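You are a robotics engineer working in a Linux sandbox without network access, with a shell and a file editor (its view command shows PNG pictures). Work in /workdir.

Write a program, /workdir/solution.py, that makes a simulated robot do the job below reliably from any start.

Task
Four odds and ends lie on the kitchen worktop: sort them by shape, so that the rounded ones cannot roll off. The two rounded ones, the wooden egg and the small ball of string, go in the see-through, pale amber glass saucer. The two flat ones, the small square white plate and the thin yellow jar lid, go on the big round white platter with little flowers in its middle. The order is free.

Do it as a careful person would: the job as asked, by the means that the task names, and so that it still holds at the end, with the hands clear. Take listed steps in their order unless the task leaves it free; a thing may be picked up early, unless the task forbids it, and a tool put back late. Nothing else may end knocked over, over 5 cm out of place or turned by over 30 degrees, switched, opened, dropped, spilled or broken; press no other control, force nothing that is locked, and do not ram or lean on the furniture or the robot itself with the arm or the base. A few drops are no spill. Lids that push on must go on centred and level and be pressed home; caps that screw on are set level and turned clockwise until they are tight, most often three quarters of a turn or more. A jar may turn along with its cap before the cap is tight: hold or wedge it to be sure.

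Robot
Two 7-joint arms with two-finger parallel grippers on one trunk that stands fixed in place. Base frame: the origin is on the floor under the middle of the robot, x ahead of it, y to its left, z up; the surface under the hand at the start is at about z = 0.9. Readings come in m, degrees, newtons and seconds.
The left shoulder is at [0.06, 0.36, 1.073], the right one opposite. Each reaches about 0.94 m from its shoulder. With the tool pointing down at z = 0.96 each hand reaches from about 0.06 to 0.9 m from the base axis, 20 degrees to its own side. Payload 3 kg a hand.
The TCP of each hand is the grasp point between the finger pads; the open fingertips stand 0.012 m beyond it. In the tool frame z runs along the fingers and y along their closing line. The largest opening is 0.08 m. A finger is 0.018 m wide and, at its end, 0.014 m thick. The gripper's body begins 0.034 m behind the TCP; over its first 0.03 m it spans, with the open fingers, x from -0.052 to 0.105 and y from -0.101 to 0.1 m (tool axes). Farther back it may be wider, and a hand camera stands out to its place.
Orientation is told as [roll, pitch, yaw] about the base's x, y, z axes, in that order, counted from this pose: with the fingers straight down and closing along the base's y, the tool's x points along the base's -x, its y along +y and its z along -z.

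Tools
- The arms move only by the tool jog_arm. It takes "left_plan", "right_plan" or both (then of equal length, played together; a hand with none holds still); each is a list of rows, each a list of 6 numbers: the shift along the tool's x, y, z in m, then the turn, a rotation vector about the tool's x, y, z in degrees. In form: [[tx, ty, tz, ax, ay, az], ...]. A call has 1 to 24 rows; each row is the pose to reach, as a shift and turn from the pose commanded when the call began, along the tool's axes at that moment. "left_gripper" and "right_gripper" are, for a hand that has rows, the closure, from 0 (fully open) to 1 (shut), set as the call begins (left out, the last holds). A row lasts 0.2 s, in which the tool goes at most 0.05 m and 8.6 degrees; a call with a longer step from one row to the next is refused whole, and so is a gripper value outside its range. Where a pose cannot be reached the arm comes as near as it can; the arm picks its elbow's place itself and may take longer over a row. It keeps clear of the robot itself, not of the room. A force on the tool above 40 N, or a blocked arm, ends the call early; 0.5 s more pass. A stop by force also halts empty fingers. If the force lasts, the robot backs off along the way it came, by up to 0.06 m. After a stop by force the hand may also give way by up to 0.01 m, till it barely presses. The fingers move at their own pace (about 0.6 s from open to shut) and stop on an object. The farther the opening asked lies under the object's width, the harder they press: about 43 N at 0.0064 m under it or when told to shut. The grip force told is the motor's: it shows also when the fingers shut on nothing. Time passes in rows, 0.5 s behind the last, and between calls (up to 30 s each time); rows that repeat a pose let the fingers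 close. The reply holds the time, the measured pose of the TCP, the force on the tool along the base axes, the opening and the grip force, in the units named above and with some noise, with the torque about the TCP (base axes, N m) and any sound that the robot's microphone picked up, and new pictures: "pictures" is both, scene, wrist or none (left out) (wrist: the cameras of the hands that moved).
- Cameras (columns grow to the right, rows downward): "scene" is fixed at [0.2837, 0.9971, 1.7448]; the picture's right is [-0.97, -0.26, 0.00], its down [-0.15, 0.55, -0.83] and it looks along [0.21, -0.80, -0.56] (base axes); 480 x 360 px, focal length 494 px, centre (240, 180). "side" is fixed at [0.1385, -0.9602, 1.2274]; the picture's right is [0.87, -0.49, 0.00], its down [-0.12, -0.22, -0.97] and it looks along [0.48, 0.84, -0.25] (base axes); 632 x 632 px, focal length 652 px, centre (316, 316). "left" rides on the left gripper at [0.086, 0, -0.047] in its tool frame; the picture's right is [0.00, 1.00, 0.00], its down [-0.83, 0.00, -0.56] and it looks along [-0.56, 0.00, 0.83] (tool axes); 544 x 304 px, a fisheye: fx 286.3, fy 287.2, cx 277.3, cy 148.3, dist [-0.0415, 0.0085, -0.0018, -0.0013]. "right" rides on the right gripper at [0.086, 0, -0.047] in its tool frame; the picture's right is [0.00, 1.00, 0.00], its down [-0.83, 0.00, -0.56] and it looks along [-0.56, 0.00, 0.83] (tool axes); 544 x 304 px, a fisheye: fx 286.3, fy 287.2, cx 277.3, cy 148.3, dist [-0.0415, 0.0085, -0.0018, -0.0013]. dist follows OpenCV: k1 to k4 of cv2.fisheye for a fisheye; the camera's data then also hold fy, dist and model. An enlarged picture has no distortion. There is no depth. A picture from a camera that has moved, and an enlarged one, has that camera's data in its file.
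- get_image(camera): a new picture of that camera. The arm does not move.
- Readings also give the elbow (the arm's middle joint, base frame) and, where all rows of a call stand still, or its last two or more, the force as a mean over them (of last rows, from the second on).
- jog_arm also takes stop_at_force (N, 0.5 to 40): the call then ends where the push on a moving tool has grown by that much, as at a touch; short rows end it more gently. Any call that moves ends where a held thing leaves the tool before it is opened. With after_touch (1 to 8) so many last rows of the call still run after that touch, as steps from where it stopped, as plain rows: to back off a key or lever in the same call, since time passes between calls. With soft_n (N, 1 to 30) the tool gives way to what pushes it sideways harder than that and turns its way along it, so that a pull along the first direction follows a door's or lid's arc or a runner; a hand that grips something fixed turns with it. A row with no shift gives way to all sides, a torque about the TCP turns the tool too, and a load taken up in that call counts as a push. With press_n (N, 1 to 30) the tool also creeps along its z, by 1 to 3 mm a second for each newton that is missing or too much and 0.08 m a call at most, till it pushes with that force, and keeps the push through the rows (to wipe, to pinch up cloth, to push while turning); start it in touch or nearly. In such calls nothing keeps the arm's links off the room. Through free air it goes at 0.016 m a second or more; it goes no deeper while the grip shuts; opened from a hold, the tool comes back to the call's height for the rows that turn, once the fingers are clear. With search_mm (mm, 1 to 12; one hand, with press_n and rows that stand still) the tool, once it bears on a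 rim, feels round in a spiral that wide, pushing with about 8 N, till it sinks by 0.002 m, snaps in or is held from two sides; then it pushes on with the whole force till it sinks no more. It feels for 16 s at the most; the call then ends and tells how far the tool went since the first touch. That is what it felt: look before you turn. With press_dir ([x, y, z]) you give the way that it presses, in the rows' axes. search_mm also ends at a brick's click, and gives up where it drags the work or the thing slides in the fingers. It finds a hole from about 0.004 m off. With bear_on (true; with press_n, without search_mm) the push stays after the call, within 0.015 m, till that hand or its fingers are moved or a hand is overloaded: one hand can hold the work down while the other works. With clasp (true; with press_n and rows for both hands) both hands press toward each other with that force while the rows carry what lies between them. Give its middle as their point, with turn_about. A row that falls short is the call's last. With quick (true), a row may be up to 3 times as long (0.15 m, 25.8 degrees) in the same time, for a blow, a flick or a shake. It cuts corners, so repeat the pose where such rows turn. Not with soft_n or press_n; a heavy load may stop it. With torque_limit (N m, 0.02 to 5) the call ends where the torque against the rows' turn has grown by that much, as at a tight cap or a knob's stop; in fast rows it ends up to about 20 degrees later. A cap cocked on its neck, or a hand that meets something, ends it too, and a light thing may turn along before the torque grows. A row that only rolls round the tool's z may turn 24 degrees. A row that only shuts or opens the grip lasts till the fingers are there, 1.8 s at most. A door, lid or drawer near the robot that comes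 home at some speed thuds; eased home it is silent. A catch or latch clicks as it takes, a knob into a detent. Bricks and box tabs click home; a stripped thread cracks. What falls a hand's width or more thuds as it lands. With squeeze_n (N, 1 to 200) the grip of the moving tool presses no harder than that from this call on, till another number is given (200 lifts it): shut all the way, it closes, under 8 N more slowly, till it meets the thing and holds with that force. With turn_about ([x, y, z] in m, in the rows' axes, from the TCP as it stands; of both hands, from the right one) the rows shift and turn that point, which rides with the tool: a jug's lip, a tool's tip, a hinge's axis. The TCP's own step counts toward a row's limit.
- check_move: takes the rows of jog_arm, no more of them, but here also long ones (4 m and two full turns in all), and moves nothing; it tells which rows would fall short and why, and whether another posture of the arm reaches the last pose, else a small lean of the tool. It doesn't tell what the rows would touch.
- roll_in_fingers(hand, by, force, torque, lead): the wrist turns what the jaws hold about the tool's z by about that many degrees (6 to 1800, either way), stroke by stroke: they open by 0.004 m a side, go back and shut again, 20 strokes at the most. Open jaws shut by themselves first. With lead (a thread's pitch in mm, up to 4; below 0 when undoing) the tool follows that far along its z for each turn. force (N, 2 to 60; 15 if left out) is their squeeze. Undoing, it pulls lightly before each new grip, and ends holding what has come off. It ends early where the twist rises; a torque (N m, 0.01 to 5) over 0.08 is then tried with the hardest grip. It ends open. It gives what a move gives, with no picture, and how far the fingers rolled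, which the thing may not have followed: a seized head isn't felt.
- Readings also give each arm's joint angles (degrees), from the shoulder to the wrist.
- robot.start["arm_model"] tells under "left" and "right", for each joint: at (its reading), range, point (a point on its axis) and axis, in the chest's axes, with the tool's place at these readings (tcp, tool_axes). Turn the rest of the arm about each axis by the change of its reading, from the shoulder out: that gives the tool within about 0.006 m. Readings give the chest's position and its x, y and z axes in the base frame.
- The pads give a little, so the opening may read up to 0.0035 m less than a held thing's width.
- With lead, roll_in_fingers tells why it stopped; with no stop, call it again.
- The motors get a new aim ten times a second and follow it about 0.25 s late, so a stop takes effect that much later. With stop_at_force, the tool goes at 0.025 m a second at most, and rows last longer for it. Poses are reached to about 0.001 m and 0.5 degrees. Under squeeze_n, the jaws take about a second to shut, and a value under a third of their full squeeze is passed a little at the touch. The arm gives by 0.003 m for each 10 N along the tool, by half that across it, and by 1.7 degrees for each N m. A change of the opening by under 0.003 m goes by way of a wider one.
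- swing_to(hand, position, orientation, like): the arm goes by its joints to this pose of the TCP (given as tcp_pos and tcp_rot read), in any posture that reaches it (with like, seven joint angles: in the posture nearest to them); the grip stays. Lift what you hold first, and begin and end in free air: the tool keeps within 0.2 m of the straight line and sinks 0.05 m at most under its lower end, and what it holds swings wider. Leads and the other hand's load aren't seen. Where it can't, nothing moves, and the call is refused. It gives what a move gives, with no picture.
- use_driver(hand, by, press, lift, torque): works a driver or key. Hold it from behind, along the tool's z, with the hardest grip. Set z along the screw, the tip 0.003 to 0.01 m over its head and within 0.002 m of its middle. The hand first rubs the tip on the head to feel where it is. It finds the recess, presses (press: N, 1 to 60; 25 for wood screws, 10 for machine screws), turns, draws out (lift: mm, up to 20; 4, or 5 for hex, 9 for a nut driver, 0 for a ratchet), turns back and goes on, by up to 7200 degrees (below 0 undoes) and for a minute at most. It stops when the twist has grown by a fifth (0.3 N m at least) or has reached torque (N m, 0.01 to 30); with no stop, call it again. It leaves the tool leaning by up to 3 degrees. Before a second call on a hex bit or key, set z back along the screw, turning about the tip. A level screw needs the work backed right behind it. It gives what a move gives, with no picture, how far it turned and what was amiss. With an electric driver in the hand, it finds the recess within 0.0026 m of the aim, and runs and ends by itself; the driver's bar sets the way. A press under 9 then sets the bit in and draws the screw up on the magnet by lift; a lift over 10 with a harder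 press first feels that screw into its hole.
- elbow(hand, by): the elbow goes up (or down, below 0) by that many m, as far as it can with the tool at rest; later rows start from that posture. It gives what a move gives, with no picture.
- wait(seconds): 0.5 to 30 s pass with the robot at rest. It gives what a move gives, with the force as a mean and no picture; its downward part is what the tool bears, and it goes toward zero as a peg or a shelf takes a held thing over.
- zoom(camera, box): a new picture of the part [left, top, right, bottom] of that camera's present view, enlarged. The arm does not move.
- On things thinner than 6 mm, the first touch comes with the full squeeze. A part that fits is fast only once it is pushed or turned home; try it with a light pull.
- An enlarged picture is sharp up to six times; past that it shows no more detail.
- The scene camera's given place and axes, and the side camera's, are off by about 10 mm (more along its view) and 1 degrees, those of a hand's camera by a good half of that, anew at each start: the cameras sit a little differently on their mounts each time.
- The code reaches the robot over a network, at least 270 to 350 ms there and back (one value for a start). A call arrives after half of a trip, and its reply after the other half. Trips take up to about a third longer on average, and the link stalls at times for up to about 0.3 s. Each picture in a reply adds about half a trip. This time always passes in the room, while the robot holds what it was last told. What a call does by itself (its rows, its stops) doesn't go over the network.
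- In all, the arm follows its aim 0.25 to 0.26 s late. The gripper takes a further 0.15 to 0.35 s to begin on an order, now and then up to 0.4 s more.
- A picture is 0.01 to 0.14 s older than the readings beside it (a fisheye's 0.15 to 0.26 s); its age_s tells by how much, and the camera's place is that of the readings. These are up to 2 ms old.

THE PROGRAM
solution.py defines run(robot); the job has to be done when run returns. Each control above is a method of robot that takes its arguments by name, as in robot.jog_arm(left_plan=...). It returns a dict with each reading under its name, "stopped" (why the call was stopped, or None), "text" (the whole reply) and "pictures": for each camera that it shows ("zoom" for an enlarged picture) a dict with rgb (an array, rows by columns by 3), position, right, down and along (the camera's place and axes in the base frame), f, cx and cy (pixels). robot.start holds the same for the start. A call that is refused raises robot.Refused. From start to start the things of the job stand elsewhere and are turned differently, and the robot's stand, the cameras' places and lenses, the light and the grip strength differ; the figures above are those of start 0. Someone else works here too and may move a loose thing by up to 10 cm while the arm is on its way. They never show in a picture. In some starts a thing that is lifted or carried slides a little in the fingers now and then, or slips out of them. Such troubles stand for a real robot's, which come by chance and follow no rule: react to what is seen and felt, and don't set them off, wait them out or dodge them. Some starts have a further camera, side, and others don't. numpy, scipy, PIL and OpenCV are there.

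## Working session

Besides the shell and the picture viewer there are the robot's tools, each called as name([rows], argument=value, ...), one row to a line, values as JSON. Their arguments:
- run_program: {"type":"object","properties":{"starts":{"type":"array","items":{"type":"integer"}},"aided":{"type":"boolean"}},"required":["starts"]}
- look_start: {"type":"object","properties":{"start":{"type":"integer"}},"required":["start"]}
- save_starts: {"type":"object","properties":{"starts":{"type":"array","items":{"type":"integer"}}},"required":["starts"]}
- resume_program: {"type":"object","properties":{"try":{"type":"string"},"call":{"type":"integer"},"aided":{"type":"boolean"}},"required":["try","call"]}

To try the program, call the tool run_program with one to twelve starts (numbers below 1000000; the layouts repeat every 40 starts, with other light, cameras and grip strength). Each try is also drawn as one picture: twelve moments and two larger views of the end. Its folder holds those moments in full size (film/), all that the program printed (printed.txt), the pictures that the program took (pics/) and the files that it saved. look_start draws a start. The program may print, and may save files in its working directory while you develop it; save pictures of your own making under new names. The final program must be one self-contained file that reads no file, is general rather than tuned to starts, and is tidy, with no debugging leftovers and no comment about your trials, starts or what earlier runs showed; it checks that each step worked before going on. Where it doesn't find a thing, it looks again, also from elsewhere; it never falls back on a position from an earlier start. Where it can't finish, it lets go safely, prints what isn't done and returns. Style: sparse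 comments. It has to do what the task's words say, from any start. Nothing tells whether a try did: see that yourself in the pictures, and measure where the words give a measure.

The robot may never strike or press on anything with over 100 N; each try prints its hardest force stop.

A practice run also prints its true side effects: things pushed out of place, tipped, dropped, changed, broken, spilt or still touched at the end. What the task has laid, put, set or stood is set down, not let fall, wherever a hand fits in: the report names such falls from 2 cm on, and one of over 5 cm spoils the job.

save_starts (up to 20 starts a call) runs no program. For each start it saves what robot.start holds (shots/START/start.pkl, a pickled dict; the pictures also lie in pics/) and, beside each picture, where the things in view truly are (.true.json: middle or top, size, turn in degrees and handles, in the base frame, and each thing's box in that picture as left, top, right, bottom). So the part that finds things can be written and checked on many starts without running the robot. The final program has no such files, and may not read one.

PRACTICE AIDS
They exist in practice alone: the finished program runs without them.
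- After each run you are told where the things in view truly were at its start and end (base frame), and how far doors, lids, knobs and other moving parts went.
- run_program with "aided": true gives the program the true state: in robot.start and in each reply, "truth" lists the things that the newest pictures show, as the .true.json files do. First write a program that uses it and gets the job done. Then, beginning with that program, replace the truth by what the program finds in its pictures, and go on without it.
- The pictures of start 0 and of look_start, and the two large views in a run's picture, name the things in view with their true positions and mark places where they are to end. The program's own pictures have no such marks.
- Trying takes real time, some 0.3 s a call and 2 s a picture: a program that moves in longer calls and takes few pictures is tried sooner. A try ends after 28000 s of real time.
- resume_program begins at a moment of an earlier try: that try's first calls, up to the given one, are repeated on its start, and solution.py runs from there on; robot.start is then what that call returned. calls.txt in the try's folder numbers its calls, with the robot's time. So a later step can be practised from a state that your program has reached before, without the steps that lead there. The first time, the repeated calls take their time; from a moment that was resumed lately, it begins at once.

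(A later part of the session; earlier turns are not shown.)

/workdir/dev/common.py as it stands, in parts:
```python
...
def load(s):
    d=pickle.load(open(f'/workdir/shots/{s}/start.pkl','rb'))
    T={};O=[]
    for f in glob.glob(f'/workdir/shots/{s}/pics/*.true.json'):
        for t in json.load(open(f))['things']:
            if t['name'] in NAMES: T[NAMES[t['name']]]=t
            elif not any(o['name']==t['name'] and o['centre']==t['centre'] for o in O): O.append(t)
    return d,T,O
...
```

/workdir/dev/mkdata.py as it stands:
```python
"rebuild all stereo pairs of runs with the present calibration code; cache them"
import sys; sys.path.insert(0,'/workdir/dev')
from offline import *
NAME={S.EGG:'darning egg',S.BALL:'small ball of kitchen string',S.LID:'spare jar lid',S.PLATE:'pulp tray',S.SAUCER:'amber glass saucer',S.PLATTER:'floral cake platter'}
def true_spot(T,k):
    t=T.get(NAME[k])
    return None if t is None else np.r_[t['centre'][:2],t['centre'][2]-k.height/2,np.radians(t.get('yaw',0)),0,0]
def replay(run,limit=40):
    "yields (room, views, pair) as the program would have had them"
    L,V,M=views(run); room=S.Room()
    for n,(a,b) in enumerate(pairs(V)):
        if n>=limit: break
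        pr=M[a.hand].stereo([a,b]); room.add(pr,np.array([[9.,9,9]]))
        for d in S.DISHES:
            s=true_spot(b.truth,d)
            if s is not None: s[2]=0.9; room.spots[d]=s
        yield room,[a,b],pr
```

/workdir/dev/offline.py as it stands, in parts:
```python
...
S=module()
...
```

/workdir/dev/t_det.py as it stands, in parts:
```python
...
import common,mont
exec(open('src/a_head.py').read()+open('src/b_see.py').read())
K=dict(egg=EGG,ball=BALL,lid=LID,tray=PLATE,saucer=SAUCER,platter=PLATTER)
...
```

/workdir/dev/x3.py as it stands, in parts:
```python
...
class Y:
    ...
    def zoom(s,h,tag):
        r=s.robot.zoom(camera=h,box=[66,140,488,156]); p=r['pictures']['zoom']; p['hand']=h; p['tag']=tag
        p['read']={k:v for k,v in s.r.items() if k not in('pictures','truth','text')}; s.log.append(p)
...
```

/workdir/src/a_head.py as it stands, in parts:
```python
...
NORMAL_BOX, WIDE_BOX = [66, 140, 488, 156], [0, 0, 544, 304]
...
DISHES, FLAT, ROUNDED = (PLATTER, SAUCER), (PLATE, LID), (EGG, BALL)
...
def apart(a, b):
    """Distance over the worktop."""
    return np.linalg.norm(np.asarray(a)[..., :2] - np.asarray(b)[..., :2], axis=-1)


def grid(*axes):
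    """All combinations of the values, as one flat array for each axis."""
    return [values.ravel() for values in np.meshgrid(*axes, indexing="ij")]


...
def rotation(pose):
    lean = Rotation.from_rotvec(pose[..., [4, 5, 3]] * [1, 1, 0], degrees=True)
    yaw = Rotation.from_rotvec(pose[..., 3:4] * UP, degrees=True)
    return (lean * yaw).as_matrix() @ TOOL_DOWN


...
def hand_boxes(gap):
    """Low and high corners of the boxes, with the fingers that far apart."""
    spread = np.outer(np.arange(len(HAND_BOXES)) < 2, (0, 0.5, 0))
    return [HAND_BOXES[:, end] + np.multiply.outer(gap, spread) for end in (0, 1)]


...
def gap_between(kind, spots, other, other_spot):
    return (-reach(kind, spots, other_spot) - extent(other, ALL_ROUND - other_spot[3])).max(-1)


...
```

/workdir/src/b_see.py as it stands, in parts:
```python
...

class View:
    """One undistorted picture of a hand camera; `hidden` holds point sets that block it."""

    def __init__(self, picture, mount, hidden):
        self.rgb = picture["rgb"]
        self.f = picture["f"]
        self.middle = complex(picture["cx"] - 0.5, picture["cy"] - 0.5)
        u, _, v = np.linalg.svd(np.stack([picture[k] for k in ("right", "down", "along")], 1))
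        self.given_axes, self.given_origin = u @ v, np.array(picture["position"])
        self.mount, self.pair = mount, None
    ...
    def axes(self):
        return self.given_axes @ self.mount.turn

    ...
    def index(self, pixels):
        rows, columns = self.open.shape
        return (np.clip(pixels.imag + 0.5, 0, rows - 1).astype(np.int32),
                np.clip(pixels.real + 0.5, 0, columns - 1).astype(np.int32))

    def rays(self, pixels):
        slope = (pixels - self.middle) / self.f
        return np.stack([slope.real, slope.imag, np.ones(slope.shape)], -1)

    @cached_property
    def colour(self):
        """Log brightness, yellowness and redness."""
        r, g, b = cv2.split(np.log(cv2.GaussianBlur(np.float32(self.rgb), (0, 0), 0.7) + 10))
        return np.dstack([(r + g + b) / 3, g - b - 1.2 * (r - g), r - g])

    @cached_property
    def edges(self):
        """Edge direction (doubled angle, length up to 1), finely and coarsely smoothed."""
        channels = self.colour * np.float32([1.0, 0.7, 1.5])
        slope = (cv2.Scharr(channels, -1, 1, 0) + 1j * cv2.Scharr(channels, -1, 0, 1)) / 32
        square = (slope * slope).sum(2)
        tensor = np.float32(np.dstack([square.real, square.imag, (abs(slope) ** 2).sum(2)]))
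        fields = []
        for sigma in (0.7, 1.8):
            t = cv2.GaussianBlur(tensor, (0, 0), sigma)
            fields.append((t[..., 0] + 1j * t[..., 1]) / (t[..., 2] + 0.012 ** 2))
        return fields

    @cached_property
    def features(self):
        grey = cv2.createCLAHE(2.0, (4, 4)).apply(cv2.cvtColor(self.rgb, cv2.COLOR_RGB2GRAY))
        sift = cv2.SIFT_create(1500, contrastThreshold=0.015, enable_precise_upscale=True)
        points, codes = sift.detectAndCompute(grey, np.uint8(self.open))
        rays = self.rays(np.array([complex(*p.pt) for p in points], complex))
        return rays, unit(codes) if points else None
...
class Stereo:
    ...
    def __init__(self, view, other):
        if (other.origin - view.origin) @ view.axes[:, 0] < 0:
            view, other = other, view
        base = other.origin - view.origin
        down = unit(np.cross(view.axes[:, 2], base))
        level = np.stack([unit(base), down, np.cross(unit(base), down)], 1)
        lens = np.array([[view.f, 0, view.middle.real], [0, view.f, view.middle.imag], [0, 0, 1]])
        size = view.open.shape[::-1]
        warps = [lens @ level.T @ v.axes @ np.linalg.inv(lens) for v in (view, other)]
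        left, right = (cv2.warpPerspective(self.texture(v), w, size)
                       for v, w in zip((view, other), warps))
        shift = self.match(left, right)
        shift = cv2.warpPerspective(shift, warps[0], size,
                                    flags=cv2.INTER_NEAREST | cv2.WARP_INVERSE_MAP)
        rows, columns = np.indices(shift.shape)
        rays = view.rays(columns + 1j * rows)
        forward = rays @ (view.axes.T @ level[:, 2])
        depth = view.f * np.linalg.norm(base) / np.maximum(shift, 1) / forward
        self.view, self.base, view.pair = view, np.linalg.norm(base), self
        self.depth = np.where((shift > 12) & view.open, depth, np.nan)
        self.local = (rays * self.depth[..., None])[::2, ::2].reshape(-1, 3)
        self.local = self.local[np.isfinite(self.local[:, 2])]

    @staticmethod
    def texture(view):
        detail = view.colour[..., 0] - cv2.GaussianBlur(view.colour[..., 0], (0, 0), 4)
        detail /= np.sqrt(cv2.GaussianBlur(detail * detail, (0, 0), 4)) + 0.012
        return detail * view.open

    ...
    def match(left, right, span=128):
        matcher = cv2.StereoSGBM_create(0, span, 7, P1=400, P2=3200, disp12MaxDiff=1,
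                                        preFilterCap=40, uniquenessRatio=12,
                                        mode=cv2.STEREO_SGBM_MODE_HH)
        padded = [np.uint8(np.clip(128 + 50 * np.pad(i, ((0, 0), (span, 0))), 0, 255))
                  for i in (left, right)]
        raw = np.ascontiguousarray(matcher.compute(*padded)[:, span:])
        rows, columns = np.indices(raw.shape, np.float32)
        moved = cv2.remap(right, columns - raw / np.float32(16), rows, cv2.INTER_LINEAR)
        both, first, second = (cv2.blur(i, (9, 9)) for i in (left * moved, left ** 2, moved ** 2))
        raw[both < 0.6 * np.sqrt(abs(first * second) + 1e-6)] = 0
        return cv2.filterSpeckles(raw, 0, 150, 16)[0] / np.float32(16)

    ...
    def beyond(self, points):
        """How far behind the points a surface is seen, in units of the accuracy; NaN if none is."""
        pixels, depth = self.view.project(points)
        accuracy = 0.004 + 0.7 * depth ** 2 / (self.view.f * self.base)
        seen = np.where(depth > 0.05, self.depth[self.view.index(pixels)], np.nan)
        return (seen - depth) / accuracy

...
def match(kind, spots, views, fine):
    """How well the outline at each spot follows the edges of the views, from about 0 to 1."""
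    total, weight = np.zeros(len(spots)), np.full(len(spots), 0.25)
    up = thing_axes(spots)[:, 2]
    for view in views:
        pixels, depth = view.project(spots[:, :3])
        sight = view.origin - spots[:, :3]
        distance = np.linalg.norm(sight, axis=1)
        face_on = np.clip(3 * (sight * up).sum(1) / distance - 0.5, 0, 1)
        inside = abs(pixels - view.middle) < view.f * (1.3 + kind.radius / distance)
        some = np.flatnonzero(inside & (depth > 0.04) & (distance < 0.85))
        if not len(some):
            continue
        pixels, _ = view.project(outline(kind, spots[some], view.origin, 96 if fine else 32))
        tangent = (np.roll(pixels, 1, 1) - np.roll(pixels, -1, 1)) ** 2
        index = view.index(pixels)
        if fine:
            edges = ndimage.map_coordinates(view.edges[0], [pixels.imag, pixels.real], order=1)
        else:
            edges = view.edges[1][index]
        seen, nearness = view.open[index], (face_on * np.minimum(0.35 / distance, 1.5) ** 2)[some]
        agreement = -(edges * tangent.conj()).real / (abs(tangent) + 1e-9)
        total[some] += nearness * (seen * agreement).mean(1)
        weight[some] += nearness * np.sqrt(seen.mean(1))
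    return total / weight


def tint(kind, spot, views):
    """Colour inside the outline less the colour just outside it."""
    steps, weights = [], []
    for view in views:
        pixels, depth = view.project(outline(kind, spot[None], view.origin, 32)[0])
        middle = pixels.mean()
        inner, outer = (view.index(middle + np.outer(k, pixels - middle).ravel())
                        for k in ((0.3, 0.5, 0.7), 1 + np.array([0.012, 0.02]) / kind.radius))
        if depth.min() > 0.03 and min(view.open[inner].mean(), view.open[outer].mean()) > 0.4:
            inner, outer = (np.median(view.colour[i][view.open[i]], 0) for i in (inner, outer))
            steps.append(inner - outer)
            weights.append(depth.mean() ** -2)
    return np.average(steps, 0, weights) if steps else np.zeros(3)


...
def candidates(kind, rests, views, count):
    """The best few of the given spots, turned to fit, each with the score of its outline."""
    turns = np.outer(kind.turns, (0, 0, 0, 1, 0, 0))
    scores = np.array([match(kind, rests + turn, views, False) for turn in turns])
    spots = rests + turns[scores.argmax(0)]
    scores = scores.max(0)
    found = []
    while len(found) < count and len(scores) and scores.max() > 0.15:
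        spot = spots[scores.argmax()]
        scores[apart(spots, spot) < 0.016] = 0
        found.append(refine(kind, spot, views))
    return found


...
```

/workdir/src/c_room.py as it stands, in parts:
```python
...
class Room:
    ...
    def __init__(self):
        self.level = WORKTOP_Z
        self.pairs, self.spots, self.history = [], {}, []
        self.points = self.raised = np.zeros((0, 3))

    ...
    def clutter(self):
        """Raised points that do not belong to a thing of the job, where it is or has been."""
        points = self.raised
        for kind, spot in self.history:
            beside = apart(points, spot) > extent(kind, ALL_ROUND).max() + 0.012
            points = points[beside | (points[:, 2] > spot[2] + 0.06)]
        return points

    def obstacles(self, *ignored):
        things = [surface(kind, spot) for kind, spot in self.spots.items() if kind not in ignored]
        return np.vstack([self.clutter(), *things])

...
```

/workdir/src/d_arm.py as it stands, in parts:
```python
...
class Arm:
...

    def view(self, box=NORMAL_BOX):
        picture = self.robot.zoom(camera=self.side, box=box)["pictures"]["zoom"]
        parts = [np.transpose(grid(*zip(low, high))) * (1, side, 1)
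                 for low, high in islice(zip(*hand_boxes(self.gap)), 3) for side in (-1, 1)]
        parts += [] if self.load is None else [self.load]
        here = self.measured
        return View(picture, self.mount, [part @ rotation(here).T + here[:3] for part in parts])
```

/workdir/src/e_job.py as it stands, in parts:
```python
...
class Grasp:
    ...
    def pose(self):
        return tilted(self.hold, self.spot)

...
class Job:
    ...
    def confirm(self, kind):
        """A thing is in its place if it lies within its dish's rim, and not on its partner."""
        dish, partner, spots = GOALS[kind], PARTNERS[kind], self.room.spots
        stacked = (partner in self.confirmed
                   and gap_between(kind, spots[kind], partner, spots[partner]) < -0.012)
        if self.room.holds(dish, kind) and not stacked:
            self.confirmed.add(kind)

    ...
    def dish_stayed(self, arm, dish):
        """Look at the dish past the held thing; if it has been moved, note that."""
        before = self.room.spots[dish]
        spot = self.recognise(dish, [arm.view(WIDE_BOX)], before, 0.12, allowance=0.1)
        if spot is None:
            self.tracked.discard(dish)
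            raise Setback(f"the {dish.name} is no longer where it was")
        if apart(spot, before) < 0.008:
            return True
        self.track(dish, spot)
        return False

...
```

```bash
cd /workdir && python3 - <<'EOF'
from PIL import Image; import glob
print(set(Image.open(f).size for f in glob.glob('runs/011_start72/pics/*zoom.png')))
EOF
cp -r src src_v4; python3 - <<'EOF'
def sub(p,old,new):
    s=open(p).read(); assert s.count(old)==1,(p,old,s.count(old)); open(p,'w').write(s.replace(old,new))
b='/workdir/src/b_see.py'
s=open(b).read()
old=s[s.index("    @cached_property\n    def colour"):s.index("    @cached_property\n    def features")]
new='''    @cached_property
    def edges(self):
        """Edge direction (doubled angle, length up to 127), finely and coarsely smoothed."""
        channels = colour(cv2.GaussianBlur(np.float32(self.rgb), (0, 0), 0.7))
        channels *= np.float32([1.0, 0.7, 1.5]) / 32
        x, y = cv2.Scharr(channels, -1, 1, 0), cv2.Scharr(channels, -1, 0, 1)
        xx, yy, xy = (np.einsum("ijk,ijk->ij", *slopes) for slopes in ((x, x), (y, y), (x, y)))
        tensor = np.dstack([xx - yy, 2 * xy, xx + yy + 0.012 ** 2])
        smoothed = (cv2.GaussianBlur(tensor, (0, 0), sigma) for sigma in (0.7, 1.8))
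        return [np.uint8(128.5 + 127 * t[..., :2] / t[..., 2:]) for t in smoothed]

    def edges_at(self, pixels, fine):
        """As complex numbers of length up to 1."""
        where = np.complex64(pixels)[..., None].view(np.float32)
        values = cv2.remap(self.edges[0 if fine else 1], where, None, cv2.INTER_LINEAR)
        return ((np.float32(values) - 128) / 127).view(np.complex64)[..., 0]

'''
sub(b,old,new)
sub(b,'''class View:
''','''def colour(rgb):
    """Log brightness, yellowness and redness."""
    r, g, b = np.moveaxis(np.log(np.float32(rgb) + 10), -1, 0)
    return np.stack([(r + g + b) / 3, g - b - 1.2 * (r - g), r - g], -1)


class View:
''')
sub(b,'''        detail = view.colour[..., 0] - cv2.GaussianBlur(view.colour[..., 0], (0, 0), 4)
''','''        brightness = colour(cv2.GaussianBlur(np.float32(view.rgb), (0, 0), 0.7))[..., 0]
        detail = brightness - cv2.GaussianBlur(brightness, (0, 0), 4)
''')
sub(b,'''        padded = [np.uint8(np.clip(128 + 50 * np.pad(i, ((0, 0), (span, 0))), 0, 255))
                  for i in (left, right)]
        raw = np.ascontiguousarray(matcher.compute(*padded)[:, span:])
''','''        padded = np.uint8(np.clip(128 + 50 * np.pad([left, right], ((0, 0), (16, 16), (span, 0))),
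                                  0, 255))
        raw = np.vstack([matcher.compute(*padded[:, top:top + 160])[16:-16, span:]
                         for top in range(0, len(left), 128)])
''')
sub(b,'''        rows, columns = np.indices(shift.shape)
        rays = view.rays(columns + 1j * rows)
        forward = rays @ (view.axes.T @ level[:, 2])
        depth = view.f * np.linalg.norm(base) / np.maximum(shift, 1) / forward
        self.view, self.base, view.pair = view, np.linalg.norm(base), self
        self.depth = np.where((shift > 12) & view.open, depth, np.nan)
        self.local = (rays * self.depth[..., None])[::2, ::2].reshape(-1, 3)
        self.local = self.local[np.isfinite(self.local[:, 2])]
''','''        shift = np.where((shift > 12) & view.open, shift, np.nan)[::2, ::2]
        rows, columns = 2 * np.indices(shift.shape)
        rays = view.rays(columns + 1j * rows)
        self.view, self.base, view.pair = view, np.linalg.norm(base), self
        self.depth = np.float32(view.f * self.base / shift / (rays @ (view.axes.T @ level[:, 2])))
        self.local = np.float32(rays * self.depth[..., None])[np.isfinite(shift)]
''')
sub(b,'''        seen = np.where(depth > 0.05, self.depth[self.view.index(pixels)], np.nan)
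''','''        rows, columns = self.view.index(pixels)
        seen = np.where(depth > 0.05, self.depth[rows // 2, columns // 2], np.nan)
''')
sub(b,'''        index = view.index(pixels)
        if fine:
            edges = ndimage.map_coordinates(view.edges[0], [pixels.imag, pixels.real], order=1)
        else:
            edges = view.edges[1][index]
        seen, nearness = view.open[index], (face_on * np.minimum(0.35 / distance, 1.5) ** 2)[some]
        agreement = -(edges * tangent.conj()).real / (abs(tangent) + 1e-9)
''','''        seen = view.open[view.index(pixels)]
        nearness = (face_on * np.minimum(0.35 / distance, 1.5) ** 2)[some]
        agreement = -(view.edges_at(pixels, fine) * tangent.conj()).real / (abs(tangent) + 1e-9)
''')
sub(b,"(np.median(view.colour[i][view.open[i]], 0) for i in (inner, outer))","(np.median(colour(view.rgb[i][view.open[i]]), 0) for i in (inner, outer))")
sub(b,'''    scores = np.array([match(kind, rests + turn, views, False) for turn in turns])
''','''    batches = np.array_split(rests, len(rests) // 2000 + 1)
    scores = np.hstack([[match(kind, batch + turn, views, False) for turn in turns]
                        for batch in batches])
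''')
EOF
python3 dev/t_mem.py 011_start72
```

```text
{(544, 544)}
import 90 90
loaded 186 192
pairs 5 245 291
pairs 6 245 291
platter 245 291
glass saucer 245 291
square plate 245 291
yellow lid 245 291
wooden egg 245 291
ball of string 245 291
plan square plate 246 291
plan yellow lid 246 291
plan wooden egg 246 291
plan ball of string 224 291
pairs 10 269 314
pairs 15 283 320
pairs 20 297 342
pairs 25 303 342
```

```bash
cd /workdir && (timeout 560 python3 dev/t_v3.py 009_start11 > /tmp/a.txt 2>&1 &
timeout 560 python3 dev/t_v3.py 009_start24 > /tmp/b.txt 2>&1 ; wait); head -14 /tmp/a.txt; tail -1 /tmp/a.txt; head -14 /tmp/b.txt; tail -1 /tmp/b.txt
```

```text
009_start11 survey after 6 pairs
   platter         0.67* e2 | 0.31 e299 1.4s
   glass saucer    0.67* e1 | 0.28 e159 1.2s
   square plate    0.74* e2 | 0.06 e759 7.9s
   yellow lid      0.79* e1 | 0.41 e233 | 0.11 e276 | 0.07 e362 0.7s
   wooden egg      0.58* e2 | 0.45 e787 | 0.44 e604 | 0.36 e769 6.0s
   ball of string  0.62* e5 | 0.24 e659 | 0.22 e667 | 0.21 e643 1.6s
  pair 12 13 platter 0.82*e1
  pair 14 15 lid 0.85*e0,-0.10e74
  pair 16 17 lid 0.89*e0,-0.13e84
  pair 18 19 saucer 0.63*e1 ; plate 0.54*e5,0.40e143 ; lid 0.86*e0,-0.07e77 ; string 0.66*e2,0.24e115
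  pair 20 21 lid 0.87*e1,-0.06e79
  pair 22 23 saucer 0.44e5 ; lid 0.71*e1
  pair 24 25 saucer 0.63*e2 ; string 0.24e131,0.22e95
009_start11 cpu 77
009_start24 survey after 6 pairs
   platter         0.62* e4 | 0.26 e606 1.1s
   glass saucer    0.46 e2 | 0.35 e876 | 0.34 e1003 | 0.31 e1062 0.7s
   square plate    0.74* e1 | 0.33 e565 | -4.27 e341 7.3s
   yellow lid      0.23 e530 | 0.05 e1057 | 0.04 e1227 | -0.06 e1167 0.8s
   wooden egg      0.64* e2 | 0.31 e569 | 0.27 e783 | 0.26 e93 7.0s
   ball of string  0.67* e1 | 0.17 e870 | 0.12 e333 | 0.11 e853 1.4s
  pair 12 13 platter 0.88*e1
  pair 14 15 plate 0.79*e1,0.30e95 ; egg 0.77*e1,0.52e94 ; string 0.60*e3,0.20e48
  pair 18 19 platter 0.82*e1 ; plate 0.76*e1,0.45e134
  pair 20 21 platter 0.60*e4 ; plate 0.70*e3,0.36e120 ; egg 0.75*e0,0.30e120 ; string 0.83*e2,0.19e117
  pair 22 23 egg 0.77*e1,0.66*e95 ; string 0.50e2,0.27e110
  pair 24 25 platter 0.58*e7 ; plate 0.47e7,0.31e131 ; egg 0.73*e1,0.21e66 ; string 0.85*e3,0.19e95
  pair 26 27 platter 0.59*e4 ; plate 0.42e2,0.34e122 ; egg 0.81*e1,0.49e94
009_start24 cpu 73
```

```bash
cd /workdir && grep -v "detect" runs/011_start72/trace.txt | sed -n '/ball of string level/,$p' | grep -E "pick|TOUCH|SETBACK|set_down|t_force|check" | cut -c1-150; grep "detect string" runs/011_start72/trace.txt | sed 's/ tint \[[^]]*\]//' | cut -c1-110
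```

```text
pick @154 t352.7 right ball of string [0.921, -0.156, 0.923] [6.0, 11.0, -29.0] gap 0.059 clear 0.011
   #157 t360.8 r n14 [0.9022, -0.1614, 0.9572] [9.2, -30.1, 3.2] gap 0.0592 0.1 F [0.4, -0.3, -0.1] {'t_force': 3.5} row 6  TOUCH
SETBACK the hand met something above the ball of string
pick @164 t380.6 right ball of string [0.92, -0.156, 0.923] [6.0, 11.0, -29.0] gap 0.059 clear 0.011
   #167 t388.4 r n14 [0.9022, -0.1624, 0.9545] [8.9, -30.3, 3.4] gap 0.0592 0.1 F [0.2, 0.0, 0.6] {'t_force': 3.5} row 6  TOUCH
SETBACK the hand met something above the ball of string
pick @174 t407.0 right ball of string [0.92, -0.156, 0.923] [6.0, 11.0, -29.0] gap 0.059 clear 0.012
   #177 t415.5 r n14 [0.9031, -0.1625, 0.9545] [8.9, -30.0, 3.4] gap 0.0592 0.0 F [0.2, -0.3, 0.5] {'t_force': 3.5} row 6  TOUCH
SETBACK the hand met something above the ball of string
pick @184 t434.7 right ball of string [0.92, -0.156, 0.923] [6.0, 11.0, -29.0] gap 0.059 clear 0.012
   #187 t442.6 r n14 [0.9031, -0.1615, 0.9538] [8.8, -29.9, 3.2] gap 0.0592 0.0 F [0.4, -1.0, -1.4] {'t_force': 3.5} row 6  TOUCH
SETBACK the hand met something above the ball of string
pick @194 t462.2 right ball of string [0.92, -0.156, 0.929] [-24.0, 2.0, -34.0] gap 0.059 clear 0.007
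   #197 t472.3 r n14 [0.9201, -0.1543, 0.929] [17.6, -29.6, -28.9] gap 0.0592 0.1 F [0.0, -0.1, 0.1] {'t_force': 3.5} 
set_down @203 t490.0 [0.648, 0.068, 0.934] [21.0, 26.0, -22.0] spot [0.648, 0.068, 0.905, 0.785, 0.0, 0.0] clear 0.015
   #205 t498.3 r n17 [0.6475, 0.0683, 0.941] [17.7, -30.1, 15.9] gap 0.0375 21.0 F [0.7, 0.5, 0.0] {'t_force': 3.5} row 10 TOUCH
  detect string v[0, 3, 4, 6, 8, 10] 0.65 [0.918, -0.155] | 0.21 [0.712, 0.44] err [-5.0, 0.0] 2.4s
  detect string v[39, 40] 0.83 [0.921, -0.156] | 0.06 [0.865, -0.133] err [-2.0, -1.0] 0.8s
  detect string* v[41] 0.92 [0.925, -0.154] | 0.24 [0.893, -0.126] err [2.0, 1.0] 0.5s
  detect string v[42, 43] 0.86 [0.92, -0.156] | 0.08 [0.865, -0.134] err [-3.0, -1.0] 1.0s
  detect string* v[44] 0.90 [0.925, -0.155] | 0.24 [0.885, -0.131] err [2.0, 0.0] 0.6s
  detect string v[45, 46] 0.81 [0.92, -0.156] | 0.19 [0.933, -0.118] err [-3.0, -1.0] 0.9s
  detect string* v[47] 0.91 [0.926, -0.155] | 0.29 [0.947, -0.153] err [3.0, 0.0] 0.5s
  detect string v[48, 49] 0.82 [0.92, -0.156] | 0.07 [0.899, -0.123] err [-3.0, -1.0] 0.9s
  detect string* v[50] 0.90 [0.925, -0.155] | 0.35 [0.931, -0.135] err [2.0, 0.0] 0.5s
  detect string v[51, 52] 0.85 [0.92, -0.156] | 0.09 [0.874, -0.132] err [-3.0, -1.0] 0.8s
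  detect string* v[53] 0.98 [0.923, -0.156] | 0.45 [0.932, -0.117] err [0.0, -1.0] 0.6s
  detect string* v[55, 56] 0.90 [0.648, 0.077] | 0.26 [0.664, 0.047] err [-1.0, -1.0] 0.9s
```

```bash
cd /workdir && cat > dev/t_touch.py <<'EOF'
import sys; sys.path.insert(0,'/workdir/dev')
from offline import *
run=sys.argv[1]; L=pickle.load(open(f'runs/{run}/log.pkl','rb'))
st=L['states'][int(sys.argv[2])]; pose=st['poses'][1]; gap=st['gaps'][1]; P=st['raised']
P=P[np.linalg.norm(P[:,:2]-pose[:2],axis=1)<0.3]
ax=S.rotation(pose); loc=(P-pose[:3])@ax
lo,hi=S.hand_boxes(gap)
q=loc.copy(); q[:,1]=abs(q[:,1])
for i,(l,h) in enumerate(zip(lo,hi)):
    d=np.linalg.norm(q-np.clip(q,l,h),axis=1); j=d.argmin(); print(i,round(d[j],4),P[j].round(3),loc[j].round(3))
ims=[]
for (u,v,su,sv) in ((1,0,-1,-1),(1,2,-1,-1),(0,2,1,-1)):
    im=np.full((600,600,3),255,np.uint8); c=pose[:3]+[0,0.03,0.05]
    f=lambda p:(int(300+su*(p[u]-c[u])*1500),int(300+sv*(p[v]-c[v])*1500))
    Q=P[abs(P[:,0]-0.89)<0.08] if (u,v)==(1,2) else P[(P[:,1]>-0.12)&(P[:,1]<-0.03)] if (u,v)==(0,2) else P
    Q=Q[np.argsort(Q[:,2])]
    cols=cv2.applyColorMap(np.uint8(np.clip((Q[:,2:]-0.9)/0.2*255,0,255)),cv2.COLORMAP_JET)[:,0].tolist()
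    for p,col in zip(Q,cols): cv2.circle(im,f(p),2,col,-1)
    for l,h in list(zip(lo,hi))[:5]:
        for sg in (1,-1):
            C=np.transpose(S.grid(*zip(l,h)))*(1,sg,1)@ax.T+pose[:3]
            cv2.polylines(im,[cv2.convexHull(np.int32([f(p) for p in C]))],True,(0,0,0),1)
    ims.append(im)
V=[cv2.resize(cv2.imdecode(L['views'][int(i)]['png'],1)[...,::-1],(600,600)) for i in sys.argv[3:6]]
cv2.imwrite('view/a.png',np.vstack([np.hstack(ims),np.hstack(V)]))
EOF
python3 dev/t_touch.py 011_start72 3 49 50 53; python3 - <<'EOF'
import json,glob
for f in glob.glob('/workdir/shots/32/pics/*true.json')[:1]:
    for t in json.load(open(f)):
        if any(k in t['name'] for k in ('shell','mat','red jar','cutlery')): print(t)
EOF
```

```text
0 0.0134 [ 0.922 -0.179  0.933] [-0.007 -0.023  0.024]
1 0.0299 [ 0.912 -0.172  0.936] [ 0.    -0.015  0.018]
2 0.0257 [ 0.867 -0.044  0.981] [ 0.01   0.122 -0.02 ]
3 0.0331 [ 0.867 -0.044  0.981] [ 0.01   0.122 -0.02 ]
4 0.0634 [ 0.906 -0.159  0.943] [ 0.001 -0.001  0.012]
5 0.0698 [ 0.965 -0.298  1.132] [-0.137 -0.12  -0.148]
6 0.1119 [ 0.965 -0.298  1.132] [-0.137 -0.12  -0.148]Traceback (most recent call last):
  File "<stdin>", line 4, in <module>
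  File "<stdin>", line 4, in <genexpr>
TypeError: string indices must be integers, not 'str'
```

View /workdir/view/a.png

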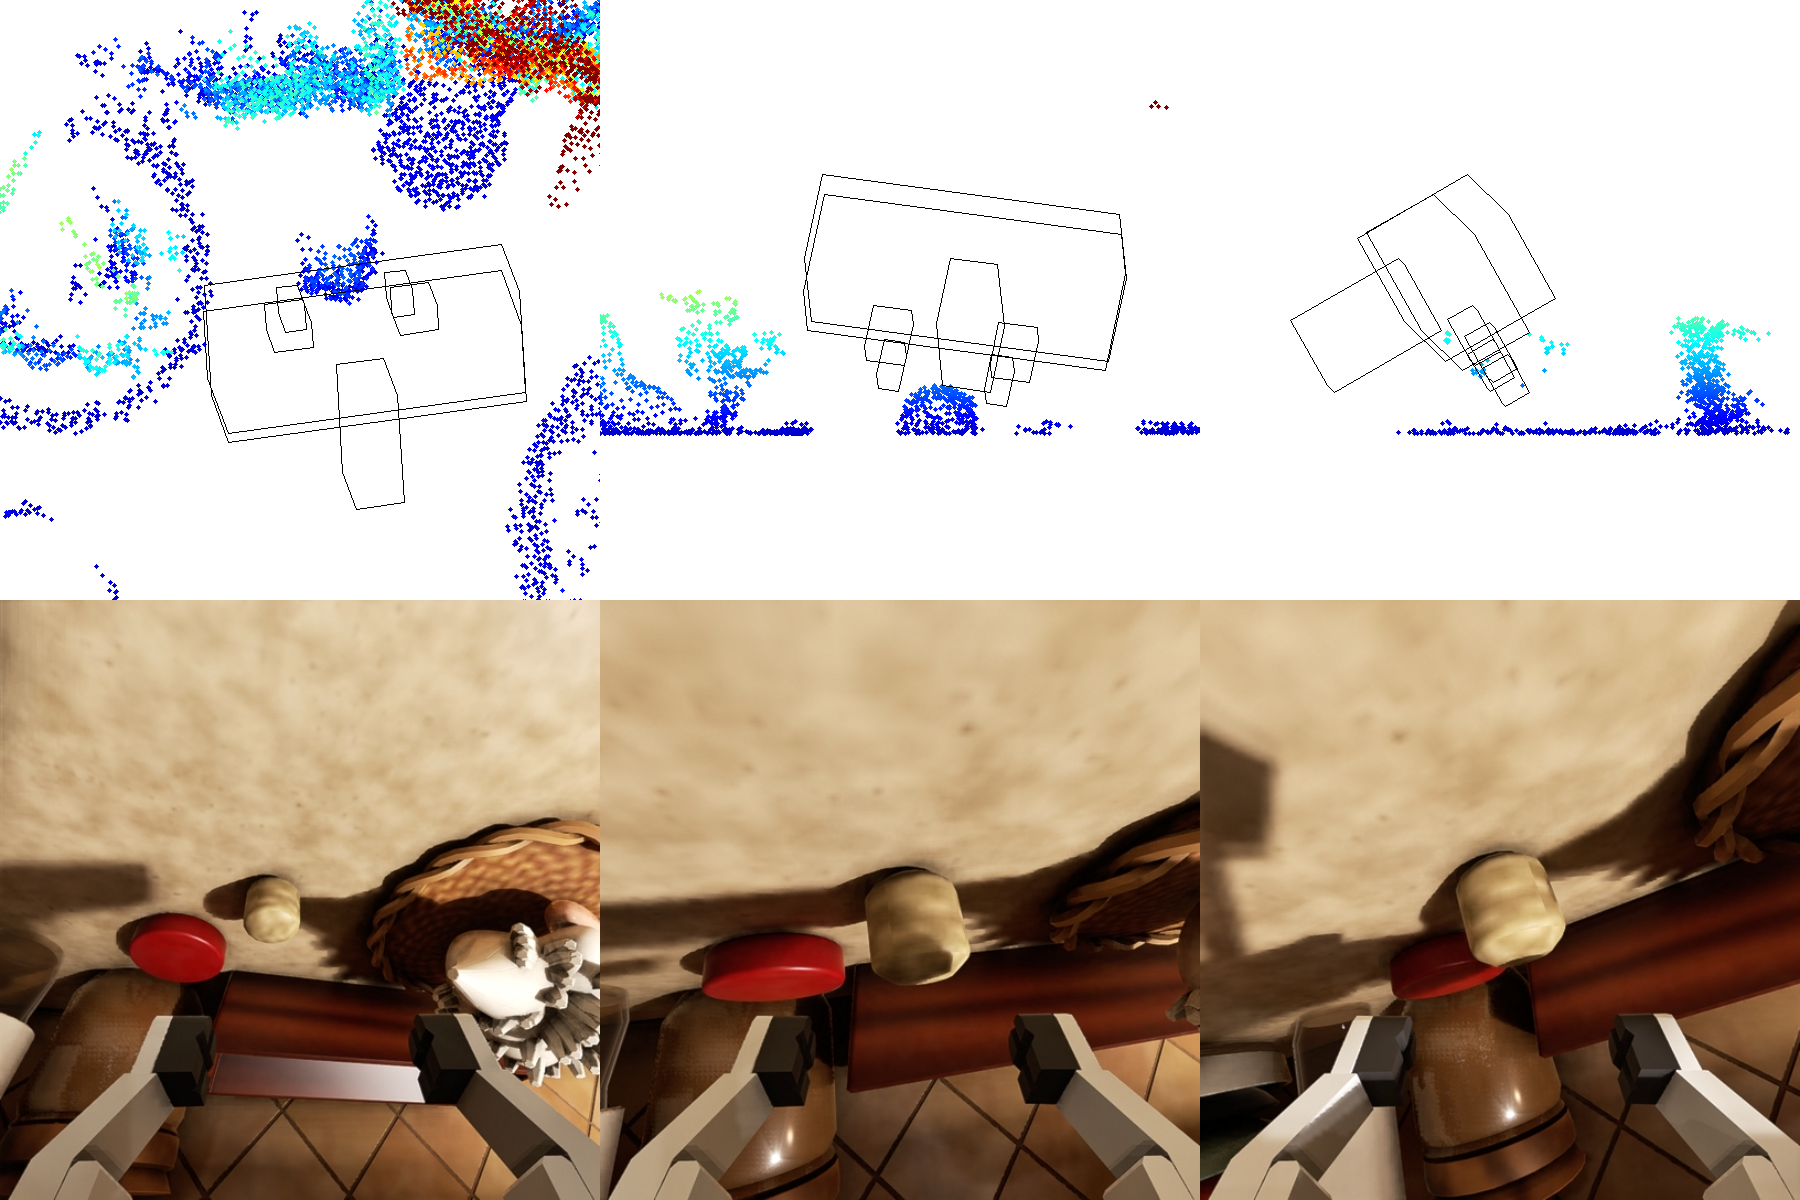

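```bash
cd /workdir && sed 's/ tint \[[^]]*\]//' runs/011_start40/trace.txt | sed -n '/^pick.*square/,/inspect.*saucer/p' | grep -vE "^   #.*F \[[^]]*\]  $" | cut -c1-150
```

```text
pick @57 t155.4 right square plate [0.599, -0.163, 0.919] [0.0, 0.0, 0.0] gap 0.026 clear 0.025
  detect plate* v[20] 0.99 [0.598, -0.21] err [-2.0, -0.0] 0.5s
   #60 t162.1 r n12 [0.5993, -0.1637, 0.9125] [-0.1, -0.2, 0.2] gap 0.0259 0.1 F [0.0, -0.3, 0.2] {'t_force': 3.5} 
   #62 t165.7 r n3 [0.5985, -0.1638, 0.9125] [-0.2, 0.3, 0.1] gap 0.0002 25.1 F [0.2, -0.1, -1.2] {'gripper': 1.0} 
SETBACK the square plate is not in the fingers
let_go @62 t165.7 
   #63 t167.1 r n3 [0.5985, -0.1638, 0.9125] [-0.2, 0.3, 0.1] gap 0.0002 25.5 F [0.4, 0.8, 0.8] {'gripper': 1.0} 
   #64 t169.0 r n3 [0.5985, -0.1638, 0.9125] [-0.2, 0.3, 0.1] gap 0.0259 0.0 F [0.1, -0.1, -0.7] {'gripper': 0.68} 
transfer @65 t171.5 square plate level 0.9001 l[2.0, -4.5, -5.4] r[0.5, -1.4, 2.1]
  detect plate v[21, 22] 0.79 [0.66, -0.207] err [-1.0, -2.0] 1.6s
  detect plate v[21, 22] 0.79 [0.66, -0.207] | 0.34 [0.637, -0.341] err [-1.0, -2.0] 2.0s
  detect plate v[23, 24] 0.80 [0.66, -0.205] | 0.26 [0.661, -0.322] err [-1.0, -0.0] 1.9s
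pick @77 t199.7 right square plate [0.661, -0.158, 0.919] [-1.0, 0.0, 0.0] gap 0.026 clear 0.025
  detect plate* v[25] 0.98 [0.66, -0.206] err [-1.0, -1.0] 0.5s
   #80 t206.4 r n12 [0.6608, -0.158, 0.9173] [-0.1, 0.0, -0.8] gap 0.0259 0.1 F [0.6, -0.1, -0.1] {'t_force': 3.5} row 12 TOUCH
   #82 t210.3 r n3 [0.6607, -0.1583, 0.9182] [-0.1, 0.1, -0.8] gap 0.0039 33.6 F [-0.2, -0.7, -0.2] {'gripper': 1.0} 
  detect platter* v[26] 0.83 [0.703, -0.429] err [0.0, -1.0] 0.2s
set_down @86 t217.6 [0.703, -0.42, 0.925] [-1.0, 0.0, 0.0] spot [0.703, -0.468, 0.906, -0.01, 0.0, 0.0] clear 0.025
   #87 t222.2 r n17 [0.7032, -0.4201, 0.9241] [-0.1, 0.0, -0.8] gap 0.0039 32.7 F [0.8, -0.2, -0.4] {'t_force': 3.5} row 15 TOUCH
   #88 t224.1 r n3 [0.7032, -0.4201, 0.9241] [-0.1, 0.0, -0.8] gap 0.0259 0.1 F [0.3, 0.6, -0.1] {'gripper': 0.68} 
inspect @89 t226.6 platter
  detect platter* v[27, 28] 1.00 [0.702, -0.429] err [-1.0, -1.0] 0.5s
  detect plate* v[27, 28] 0.99 [0.701, -0.471] | 0.46 [0.791, -0.581] err [-2.0, -3.0] 2.2s
transfer @94 t231.3 yellow lid level 0.9002 l[2.0, -4.5, -5.4] r[0.5, -1.2, 1.5]
  detect lid v[29, 30] 0.88 [0.576, 0.3] | -0.05 [0.618, 0.228] err [1.0, 1.0] 0.4s
pick @103 t253.2 left yellow lid [0.576, 0.3, 0.914] [-7.0, 0.0, 0.0] gap 0.080 clear 0.025
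  detect lid* v[31] 0.99 [0.575, 0.3] | 0.02 [0.559, 0.246] err [0.0, 1.0] 0.2s
   #106 t259.6 l n12 [0.5762, 0.2998, 0.9124] [0.0, 0.1, -6.2] gap 0.0799 0.1 F [-0.5, -0.1, -0.3] {'t_force': 3.5} row 12 TOUCH
   #108 t262.9 l n3 [0.5763, 0.2994, 0.9133] [-0.1, 0.1, -6.2] gap 0.0766 26.0 F [-0.2, -0.8, -0.9] {'gripper': 1.0} 
set_down @111 t269.1 [0.618, 0.153, 0.914] [-7.0, 0.0, 0.0] spot [0.618, 0.153, 0.9, 0.0, 0.0, 0.0] clear 0.025
   #112 t273.2 l n18 [0.6178, 0.1535, 0.9132] [0.0, 0.1, -6.2] gap 0.0766 26.2 F [0.5, -0.6, -0.5] {'t_force': 3.5} row 16 TOUCH
   #113 t274.8 l n3 [0.6178, 0.1535, 0.9132] [0.0, 0.1, -6.2] gap 0.08 0.0 F [0.2, 0.2, 0.3] {'gripper': 0.0} 
transfer @114 t277.3 yellow lid level 0.9003 l[2.8, -3.3, -6.2] r[0.5, -1.2, 1.5]
  detect lid* v[32, 33] 1.06 [0.618, 0.155] | 0.14 [0.607, 0.026] err [1.0, 1.0] 0.4s
   #122 t292.2 r n3 [0.3606, -0.3905, 1.1727] [0.1, 0.2, -0.1] gap 0.0798 0.0 F [-0.3, -0.5, -0.2] {'gripper': 0.0} 
pick @124 t298.4 right yellow lid [0.618, 0.155, 0.914] [43.0, 0.0, 0.0] gap 0.080 clear 0.025
  detect lid* v[34] 0.99 [0.616, 0.153] err [-1.0, -1.0] 0.3s
   #128 t306.3 r n12 [0.6169, 0.1544, 0.9122] [0.0, 0.2, 42.4] gap 0.0798 0.0 F [0.7, 0.1, 0.2] {'t_force': 3.5} row 12 TOUCH
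   #130 t309.5 r n3 [0.6178, 0.1544, 0.9133] [0.1, 0.3, 42.5] gap 0.0766 25.2 F [-0.9, 0.5, -0.8] {'gripper': 1.0} 
  detect platter* v[35] 0.63 [0.703, -0.44] err [0.0, -12.0] 0.2s
  detect platter* v[36] 0.65 [0.706, -0.441] err [3.0, -13.0] 0.3s
set_down @138 t324.4 [0.703, -0.382, 0.92] [88.0, 0.0, 0.0] spot [0.703, -0.382, 0.906, 0.785, 0.0, 0.0] clear 0.015
   #139 t328.9 r n17 [0.7024, -0.3824, 0.9245] [0.3, 0.1, 87.4] gap 0.0766 25.7 F [0.0, 0.0, 0.4] {'t_force': 3.5} row 13 TOUCH
   #140 t330.4 r n3 [0.7024, -0.3824, 0.9245] [0.3, 0.0, 87.4] gap 0.0801 0.0 F [0.6, 1.0, 0.1] {'gripper': 0.0} 
inspect @141 t332.8 platter
  detect platter* v[37, 38] 0.99 [0.702, -0.429] err [-1.0, -1.0] 0.4s
  detect plate* v[37, 38] 0.96 [0.701, -0.473] | 0.46 [0.806, -0.568] err [-2.0, -5.0] 1.9s
  detect lid* v[37, 38] 0.95 [0.706, -0.384] | 0.07 [0.794, -0.463] err [4.0, -1.0] 0.4s
inspect @146 t341.0 glass saucer
```

```bash
cd /workdir && sed 's/ tint \[[^]]*\]//' runs/011_start53/trace.txt | grep -vE "^   #.*F \[[^]]*\]  $" | grep -E "^pick|^set_down|SETBACK|left the tool|detect (plate|egg)|^transfer" | cut -c1-170
```

```text
  detect plate v[0, 3, 4, 6, 8, 10] 0.72 [0.598, -0.211] | 0.27 [0.698, -0.232] err [-2.0, -1.0] 9.6s
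  detect egg v[0, 3, 4, 6, 8, 10] 0.68 [0.708, -0.224] | 0.40 [0.658, 0.437] err [-2.0, -1.0] 10.9s
transfer @35 t80.5 square plate level 0.8999 l[2.0, -0.1, -3.2] r[0.8, -3.7, 3.1]
  detect plate v[14, 15] 0.81 [0.599, -0.211] | 0.38 [0.617, -0.336] err [-1.0, -1.0] 1.8s
pick @43 t97.8 right square plate [0.599, -0.259, 0.919] [0.0, 0.0, 0.0] gap 0.026 clear 0.020
  detect plate* v[16] 0.98 [0.598, -0.212] err [-2.0, -2.0] 0.6s
   #51 t114.8 r n19 [0.6893, -0.4328, 0.9651] [0.0, 0.0, 0.1] gap 0.0 19.1 F [0.6, -0.6, 0.0]  stopped in row 18 (right hand): the held thing left the tool; the commanded
SETBACK the right arm did not get through: stopped in row 18 (right hand): the held thing left the tool; the commanded pose is now the measured one
transfer @52 t116.3 square plate level 0.9001 l[2.0, -0.1, -3.2] r[0.6, -2.3, 1.6]
  detect plate v[17, 18] 0.79 [0.681, -0.374] | 0.28 [0.781, -0.374] err [-1.0, -0.0] 1.8s
transfer @57 t122.0 yellow lid level 0.8999 l[2.0, -0.1, -3.2] r[1.5, -2.4, 1.9]
pick @66 t144.0 left yellow lid [0.719, 0.254, 0.914] [-9.0, 0.0, 0.0] gap 0.080 clear 0.025
set_down @74 t159.6 [0.618, 0.153, 0.914] [-9.0, 0.0, 0.0] spot [0.618, 0.153, 0.9, 0.0, 0.0, 0.0] clear 0.025
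transfer @77 t167.8 yellow lid level 0.8998 l[3.2, 0.4, -3.3] r[1.5, -2.4, 1.9]
pick @87 t188.1 right yellow lid [0.617, 0.153, 0.914] [43.0, 0.0, 0.0] gap 0.080 clear 0.025
SETBACK the yellow lid is no longer where it was
transfer @88 t188.1 yellow lid level 0.8998 l[3.6, 0.3, -3.5] r[1.5, -2.4, 1.9]
pick @102 t221.4 left yellow lid [0.7, 0.14, 0.914] [-19.0, 0.0, 0.0] gap 0.080 clear 0.025
set_down @110 t235.8 [0.663, 0.103, 0.914] [-19.0, 0.0, 0.0] spot [0.663, 0.103, 0.9, 0.0, 0.0, 0.0] clear 0.025
transfer @113 t243.8 yellow lid level 0.8999 l[3.0, 1.3, -3.0] r[1.5, -2.4, 1.9]
pick @122 t263.9 right yellow lid [0.661, 0.103, 0.914] [38.0, 0.0, 0.0] gap 0.080 clear 0.025
set_down @132 t287.5 [0.682, -0.477, 0.92] [68.0, 0.0, 0.0] spot [0.682, -0.477, 0.906, 0.524, 0.0, 0.0] clear 0.024
  detect plate* v[34, 35] 1.02 [0.681, -0.374] | 0.41 [0.856, -0.506] err [-1.0, 0.0] 2.4s
transfer @146 t316.6 wooden egg level 0.9000 l[3.1, 1.4, -3.0] r[2.2, -1.7, 1.4]
  detect egg v[38, 39] 0.76 [0.709, -0.223] | 0.28 [0.698, -0.35] err [-1.0, 0.0] 1.4s
pick @154 t337.9 right wooden egg [0.709, -0.223, 0.922] [85.0, 0.0, 0.0] gap 0.061 clear 0.025
  detect egg* v[40] 1.08 [0.71, -0.223] | 0.36 [0.727, -0.26] err [-0.0, -0.0] 0.7s
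   #161 t352.7 r n16 [0.6358, -0.0932, 0.9682] [0.1, -0.3, 85.4] gap 0.0 20.7 F [-0.1, -0.4, 0.1]  stopped in row 11 (right hand): the held thing left the tool; the comma
SETBACK the right arm did not get through: stopped in row 11 (right hand): the held thing left the tool; the commanded pose is now the measured one
transfer @162 t354.2 wooden egg level 0.9001 l[3.1, 1.4, -3.0] r[2.7, -1.2, 1.0]
  detect egg v[41, 42] 0.45 [0.631, -0.191] | 0.21 [0.584, -0.109] err [-1.0, -1.0] 1.9s
  detect egg v[41, 42] 0.45 [0.631, -0.191] | 0.21 [0.583, -0.109] err [-1.0, -1.0] 2.5s
  detect egg v[43, 44] 0.68 [0.632, -0.191] | 0.29 [0.672, -0.228] err [0.0, -1.0] 2.7s
  detect egg v[43, 44] 0.69 [0.631, -0.187] | 0.30 [0.798, -0.108] err [-1.0, 3.0] 2.7s
  detect egg v[45, 46] 0.76 [0.632, -0.189] | 0.23 [0.587, -0.115] err [-0.0, 1.0] 2.6s
pick @180 t416.0 right wooden egg [0.632, -0.189, 0.922] [83.0, 0.0, 0.0] gap 0.061 clear 0.025
  detect egg* v[47] 1.07 [0.632, -0.188] | 0.51 [0.639, -0.214] err [-0.0, 2.0] 1.0s
set_down @187 t435.4 [0.615, -0.033, 0.927] [68.0, 0.0, 0.0] spot [0.615, -0.033, 0.905, 1.183, 0.0, 0.0] clear 0.010
  detect egg* v[49, 50] 1.15 [0.615, -0.033] | 0.25 [0.654, -0.057] err [-1.0, 1.0] 1.5s
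transfer @195 t457.9 ball of string level 0.9000 l[3.1, 1.4, -3.0] r[2.6, -1.2, 1.0]
pick @203 t483.3 right ball of string [0.863, -0.196, 0.923] [12.0, 2.0, -12.0] gap 0.059 clear 0.022
set_down @210 t504.5 [0.581, -0.08, 0.928] [42.0, 8.0, -9.0] spot [0.581, -0.08, 0.905, 0.524, 0.0, 0.0] clear 0.007
  detect egg* v[55, 56] 1.14 [0.615, -0.033] | 0.25 [0.654, -0.058] err [-1.0, 1.0] 2.0s
  detect plate* v[57, 58] 1.00 [0.682, -0.373] | 0.47 [0.812, -0.559] err [-0.0, 1.0] 2.8s
```

```bash
cd /workdir && python3 - <<'EOF'
def sub(p,old,new):
    s=open(p).read(); assert s.count(old)==1,(p,old,s.count(old)); open(p,'w').write(s.replace(old,new))
c='src/c_room.py'; e='src/e_job.py'; d='src/d_arm.py'; a='src/a_head.py'; b='src/b_see.py'
sub(e,"        if apart(spot, before) < 0.008:\n","        if apart(spot, before) < 0.02:\n")
sub(e,'''        stacked = (partner in self.confirmed
                   and gap_between(kind, spots[kind], partner, spots[partner]) < -0.012)
''','''        overlap = 0.004 if kind in FLAT else 0.012
        stacked = (partner in self.confirmed
                   and gap_between(kind, spots[kind], partner, spots[partner]) < -overlap)
''')
sub(c,"self.points = self.raised = np.zeros((0, 3))","self.points = self.raised = self.felt = np.zeros((0, 3))")
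sub(c,'''    def obstacles(self, *ignored):
''','''    def note_touch(self, hand):
        """Stereo misses smooth parts: the clutter nearest to the hand's points reaches to them."""
        gaps = cKDTree(self.clutter()).query(hand)[0]
        touched = hand[gaps < min(gaps.min() + 0.01, 0.05)]
        self.felt = np.r_[self.felt, touched]

    def obstacles(self, *ignored):
''')
sub(c,"np.vstack([self.clutter(), *things])","np.vstack([self.clutter(), self.felt, *things])")
s=open(d).read()
old=s[s.index("    def view(self"):]
new='''    def hand(self, samples):
        """Points in both fingers and in the gripper's body, as one array for each box."""
        here = self.measured
        boxes = [np.transpose(grid(*np.linspace(low, high, samples).T))
                 for low, high in islice(zip(*hand_boxes(self.gap)), 3)]
        return [box * (1, side, 1) @ rotation(here).T + here[:3] for box in boxes for side in (-1, 1)]

    def view(self, box=NORMAL_BOX):
        picture = self.robot.zoom(camera=self.side, box=box)["pictures"]["zoom"]
        here = self.measured
        held = [self.load @ rotation(here).T + here[:3]] if self.held else []
        return View(picture, self.mount, self.hand(2) + held)
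'''
sub(d,old,new)
EOF
grep -n "met something" -B6 -A12 src/e_job.py; grep -n "def straddle" -A14 src/e_job.py
```

```text
335-        if kind in FLAT:
336-            self.straddle(arm, grasp)
337-        else:
338-            arm.settle(backed(grasp.pose, APPROACH)[:3], 0.002)
339-            arm.feel(grasp.pose[:3] - arm.measured[:3], creep=0.008)
340-            if (grasp.pose - arm.measured)[:3] @ axes[:, 2] > 0.006:
341:                raise Setback(f"the hand met something above the {kind.name}")
342-        arm.grip(0)
343-        arm.held, arm.load = kind, (surface(kind, grasp.spot) - grasp.pose[:3]) @ axes
344-        self.check_hold(arm)
345-        rise = max(self.room.level + CARRY - grasp.spot[2], 0.034)
346-        arm.nudge(rise * axes[:, 2] / axes[2, 2])
347-        self.check_hold(arm)
348-
349-    def straddle(self, arm, grasp):
350-        """Feel down to what a flat thing lies on; a finger that lands on the thing moves aside."""
351-        goal, across, up = grasp.pose[:3], rotation(grasp.pose)[:, 1], thing_axes(grasp.spot)[2]
352-        for aside in (0.0, 0.0013, -0.0013, 0.0026, -0.0026, 0.004, -0.004):
353-            arm.settle(goal + aside * across + 0.016 * up, 0.0006 if grasp.kind is LID else 0.002)
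349:    def straddle(self, arm, grasp):
350-        """Feel down to what a flat thing lies on; a finger that lands on the thing moves aside."""
351-        goal, across, up = grasp.pose[:3], rotation(grasp.pose)[:, 1], thing_axes(grasp.spot)[2]
352-        for aside in (0.0, 0.0013, -0.0013, 0.0026, -0.0026, 0.004, -0.004):
353-            arm.settle(goal + aside * across + 0.016 * up, 0.0006 if grasp.kind is LID else 0.002)
354-            arm.feel(up * ((goal - arm.measured[:3]) @ up - 0.007))
355-            if (arm.measured[:3] - goal) @ up < 0.0045:
356-                arm.nudge(0.001 * up)
357-                return
358-            arm.nudge(0.005 * up)
359-        raise Setback(f"the fingers do not get down round the {grasp.kind.name}")
360-
361-    def hover(self, space, options):
362-        """Carry the thing over the first of the settings that has a clear way."""
363-        for pose, spot in islice(options, 12):
```

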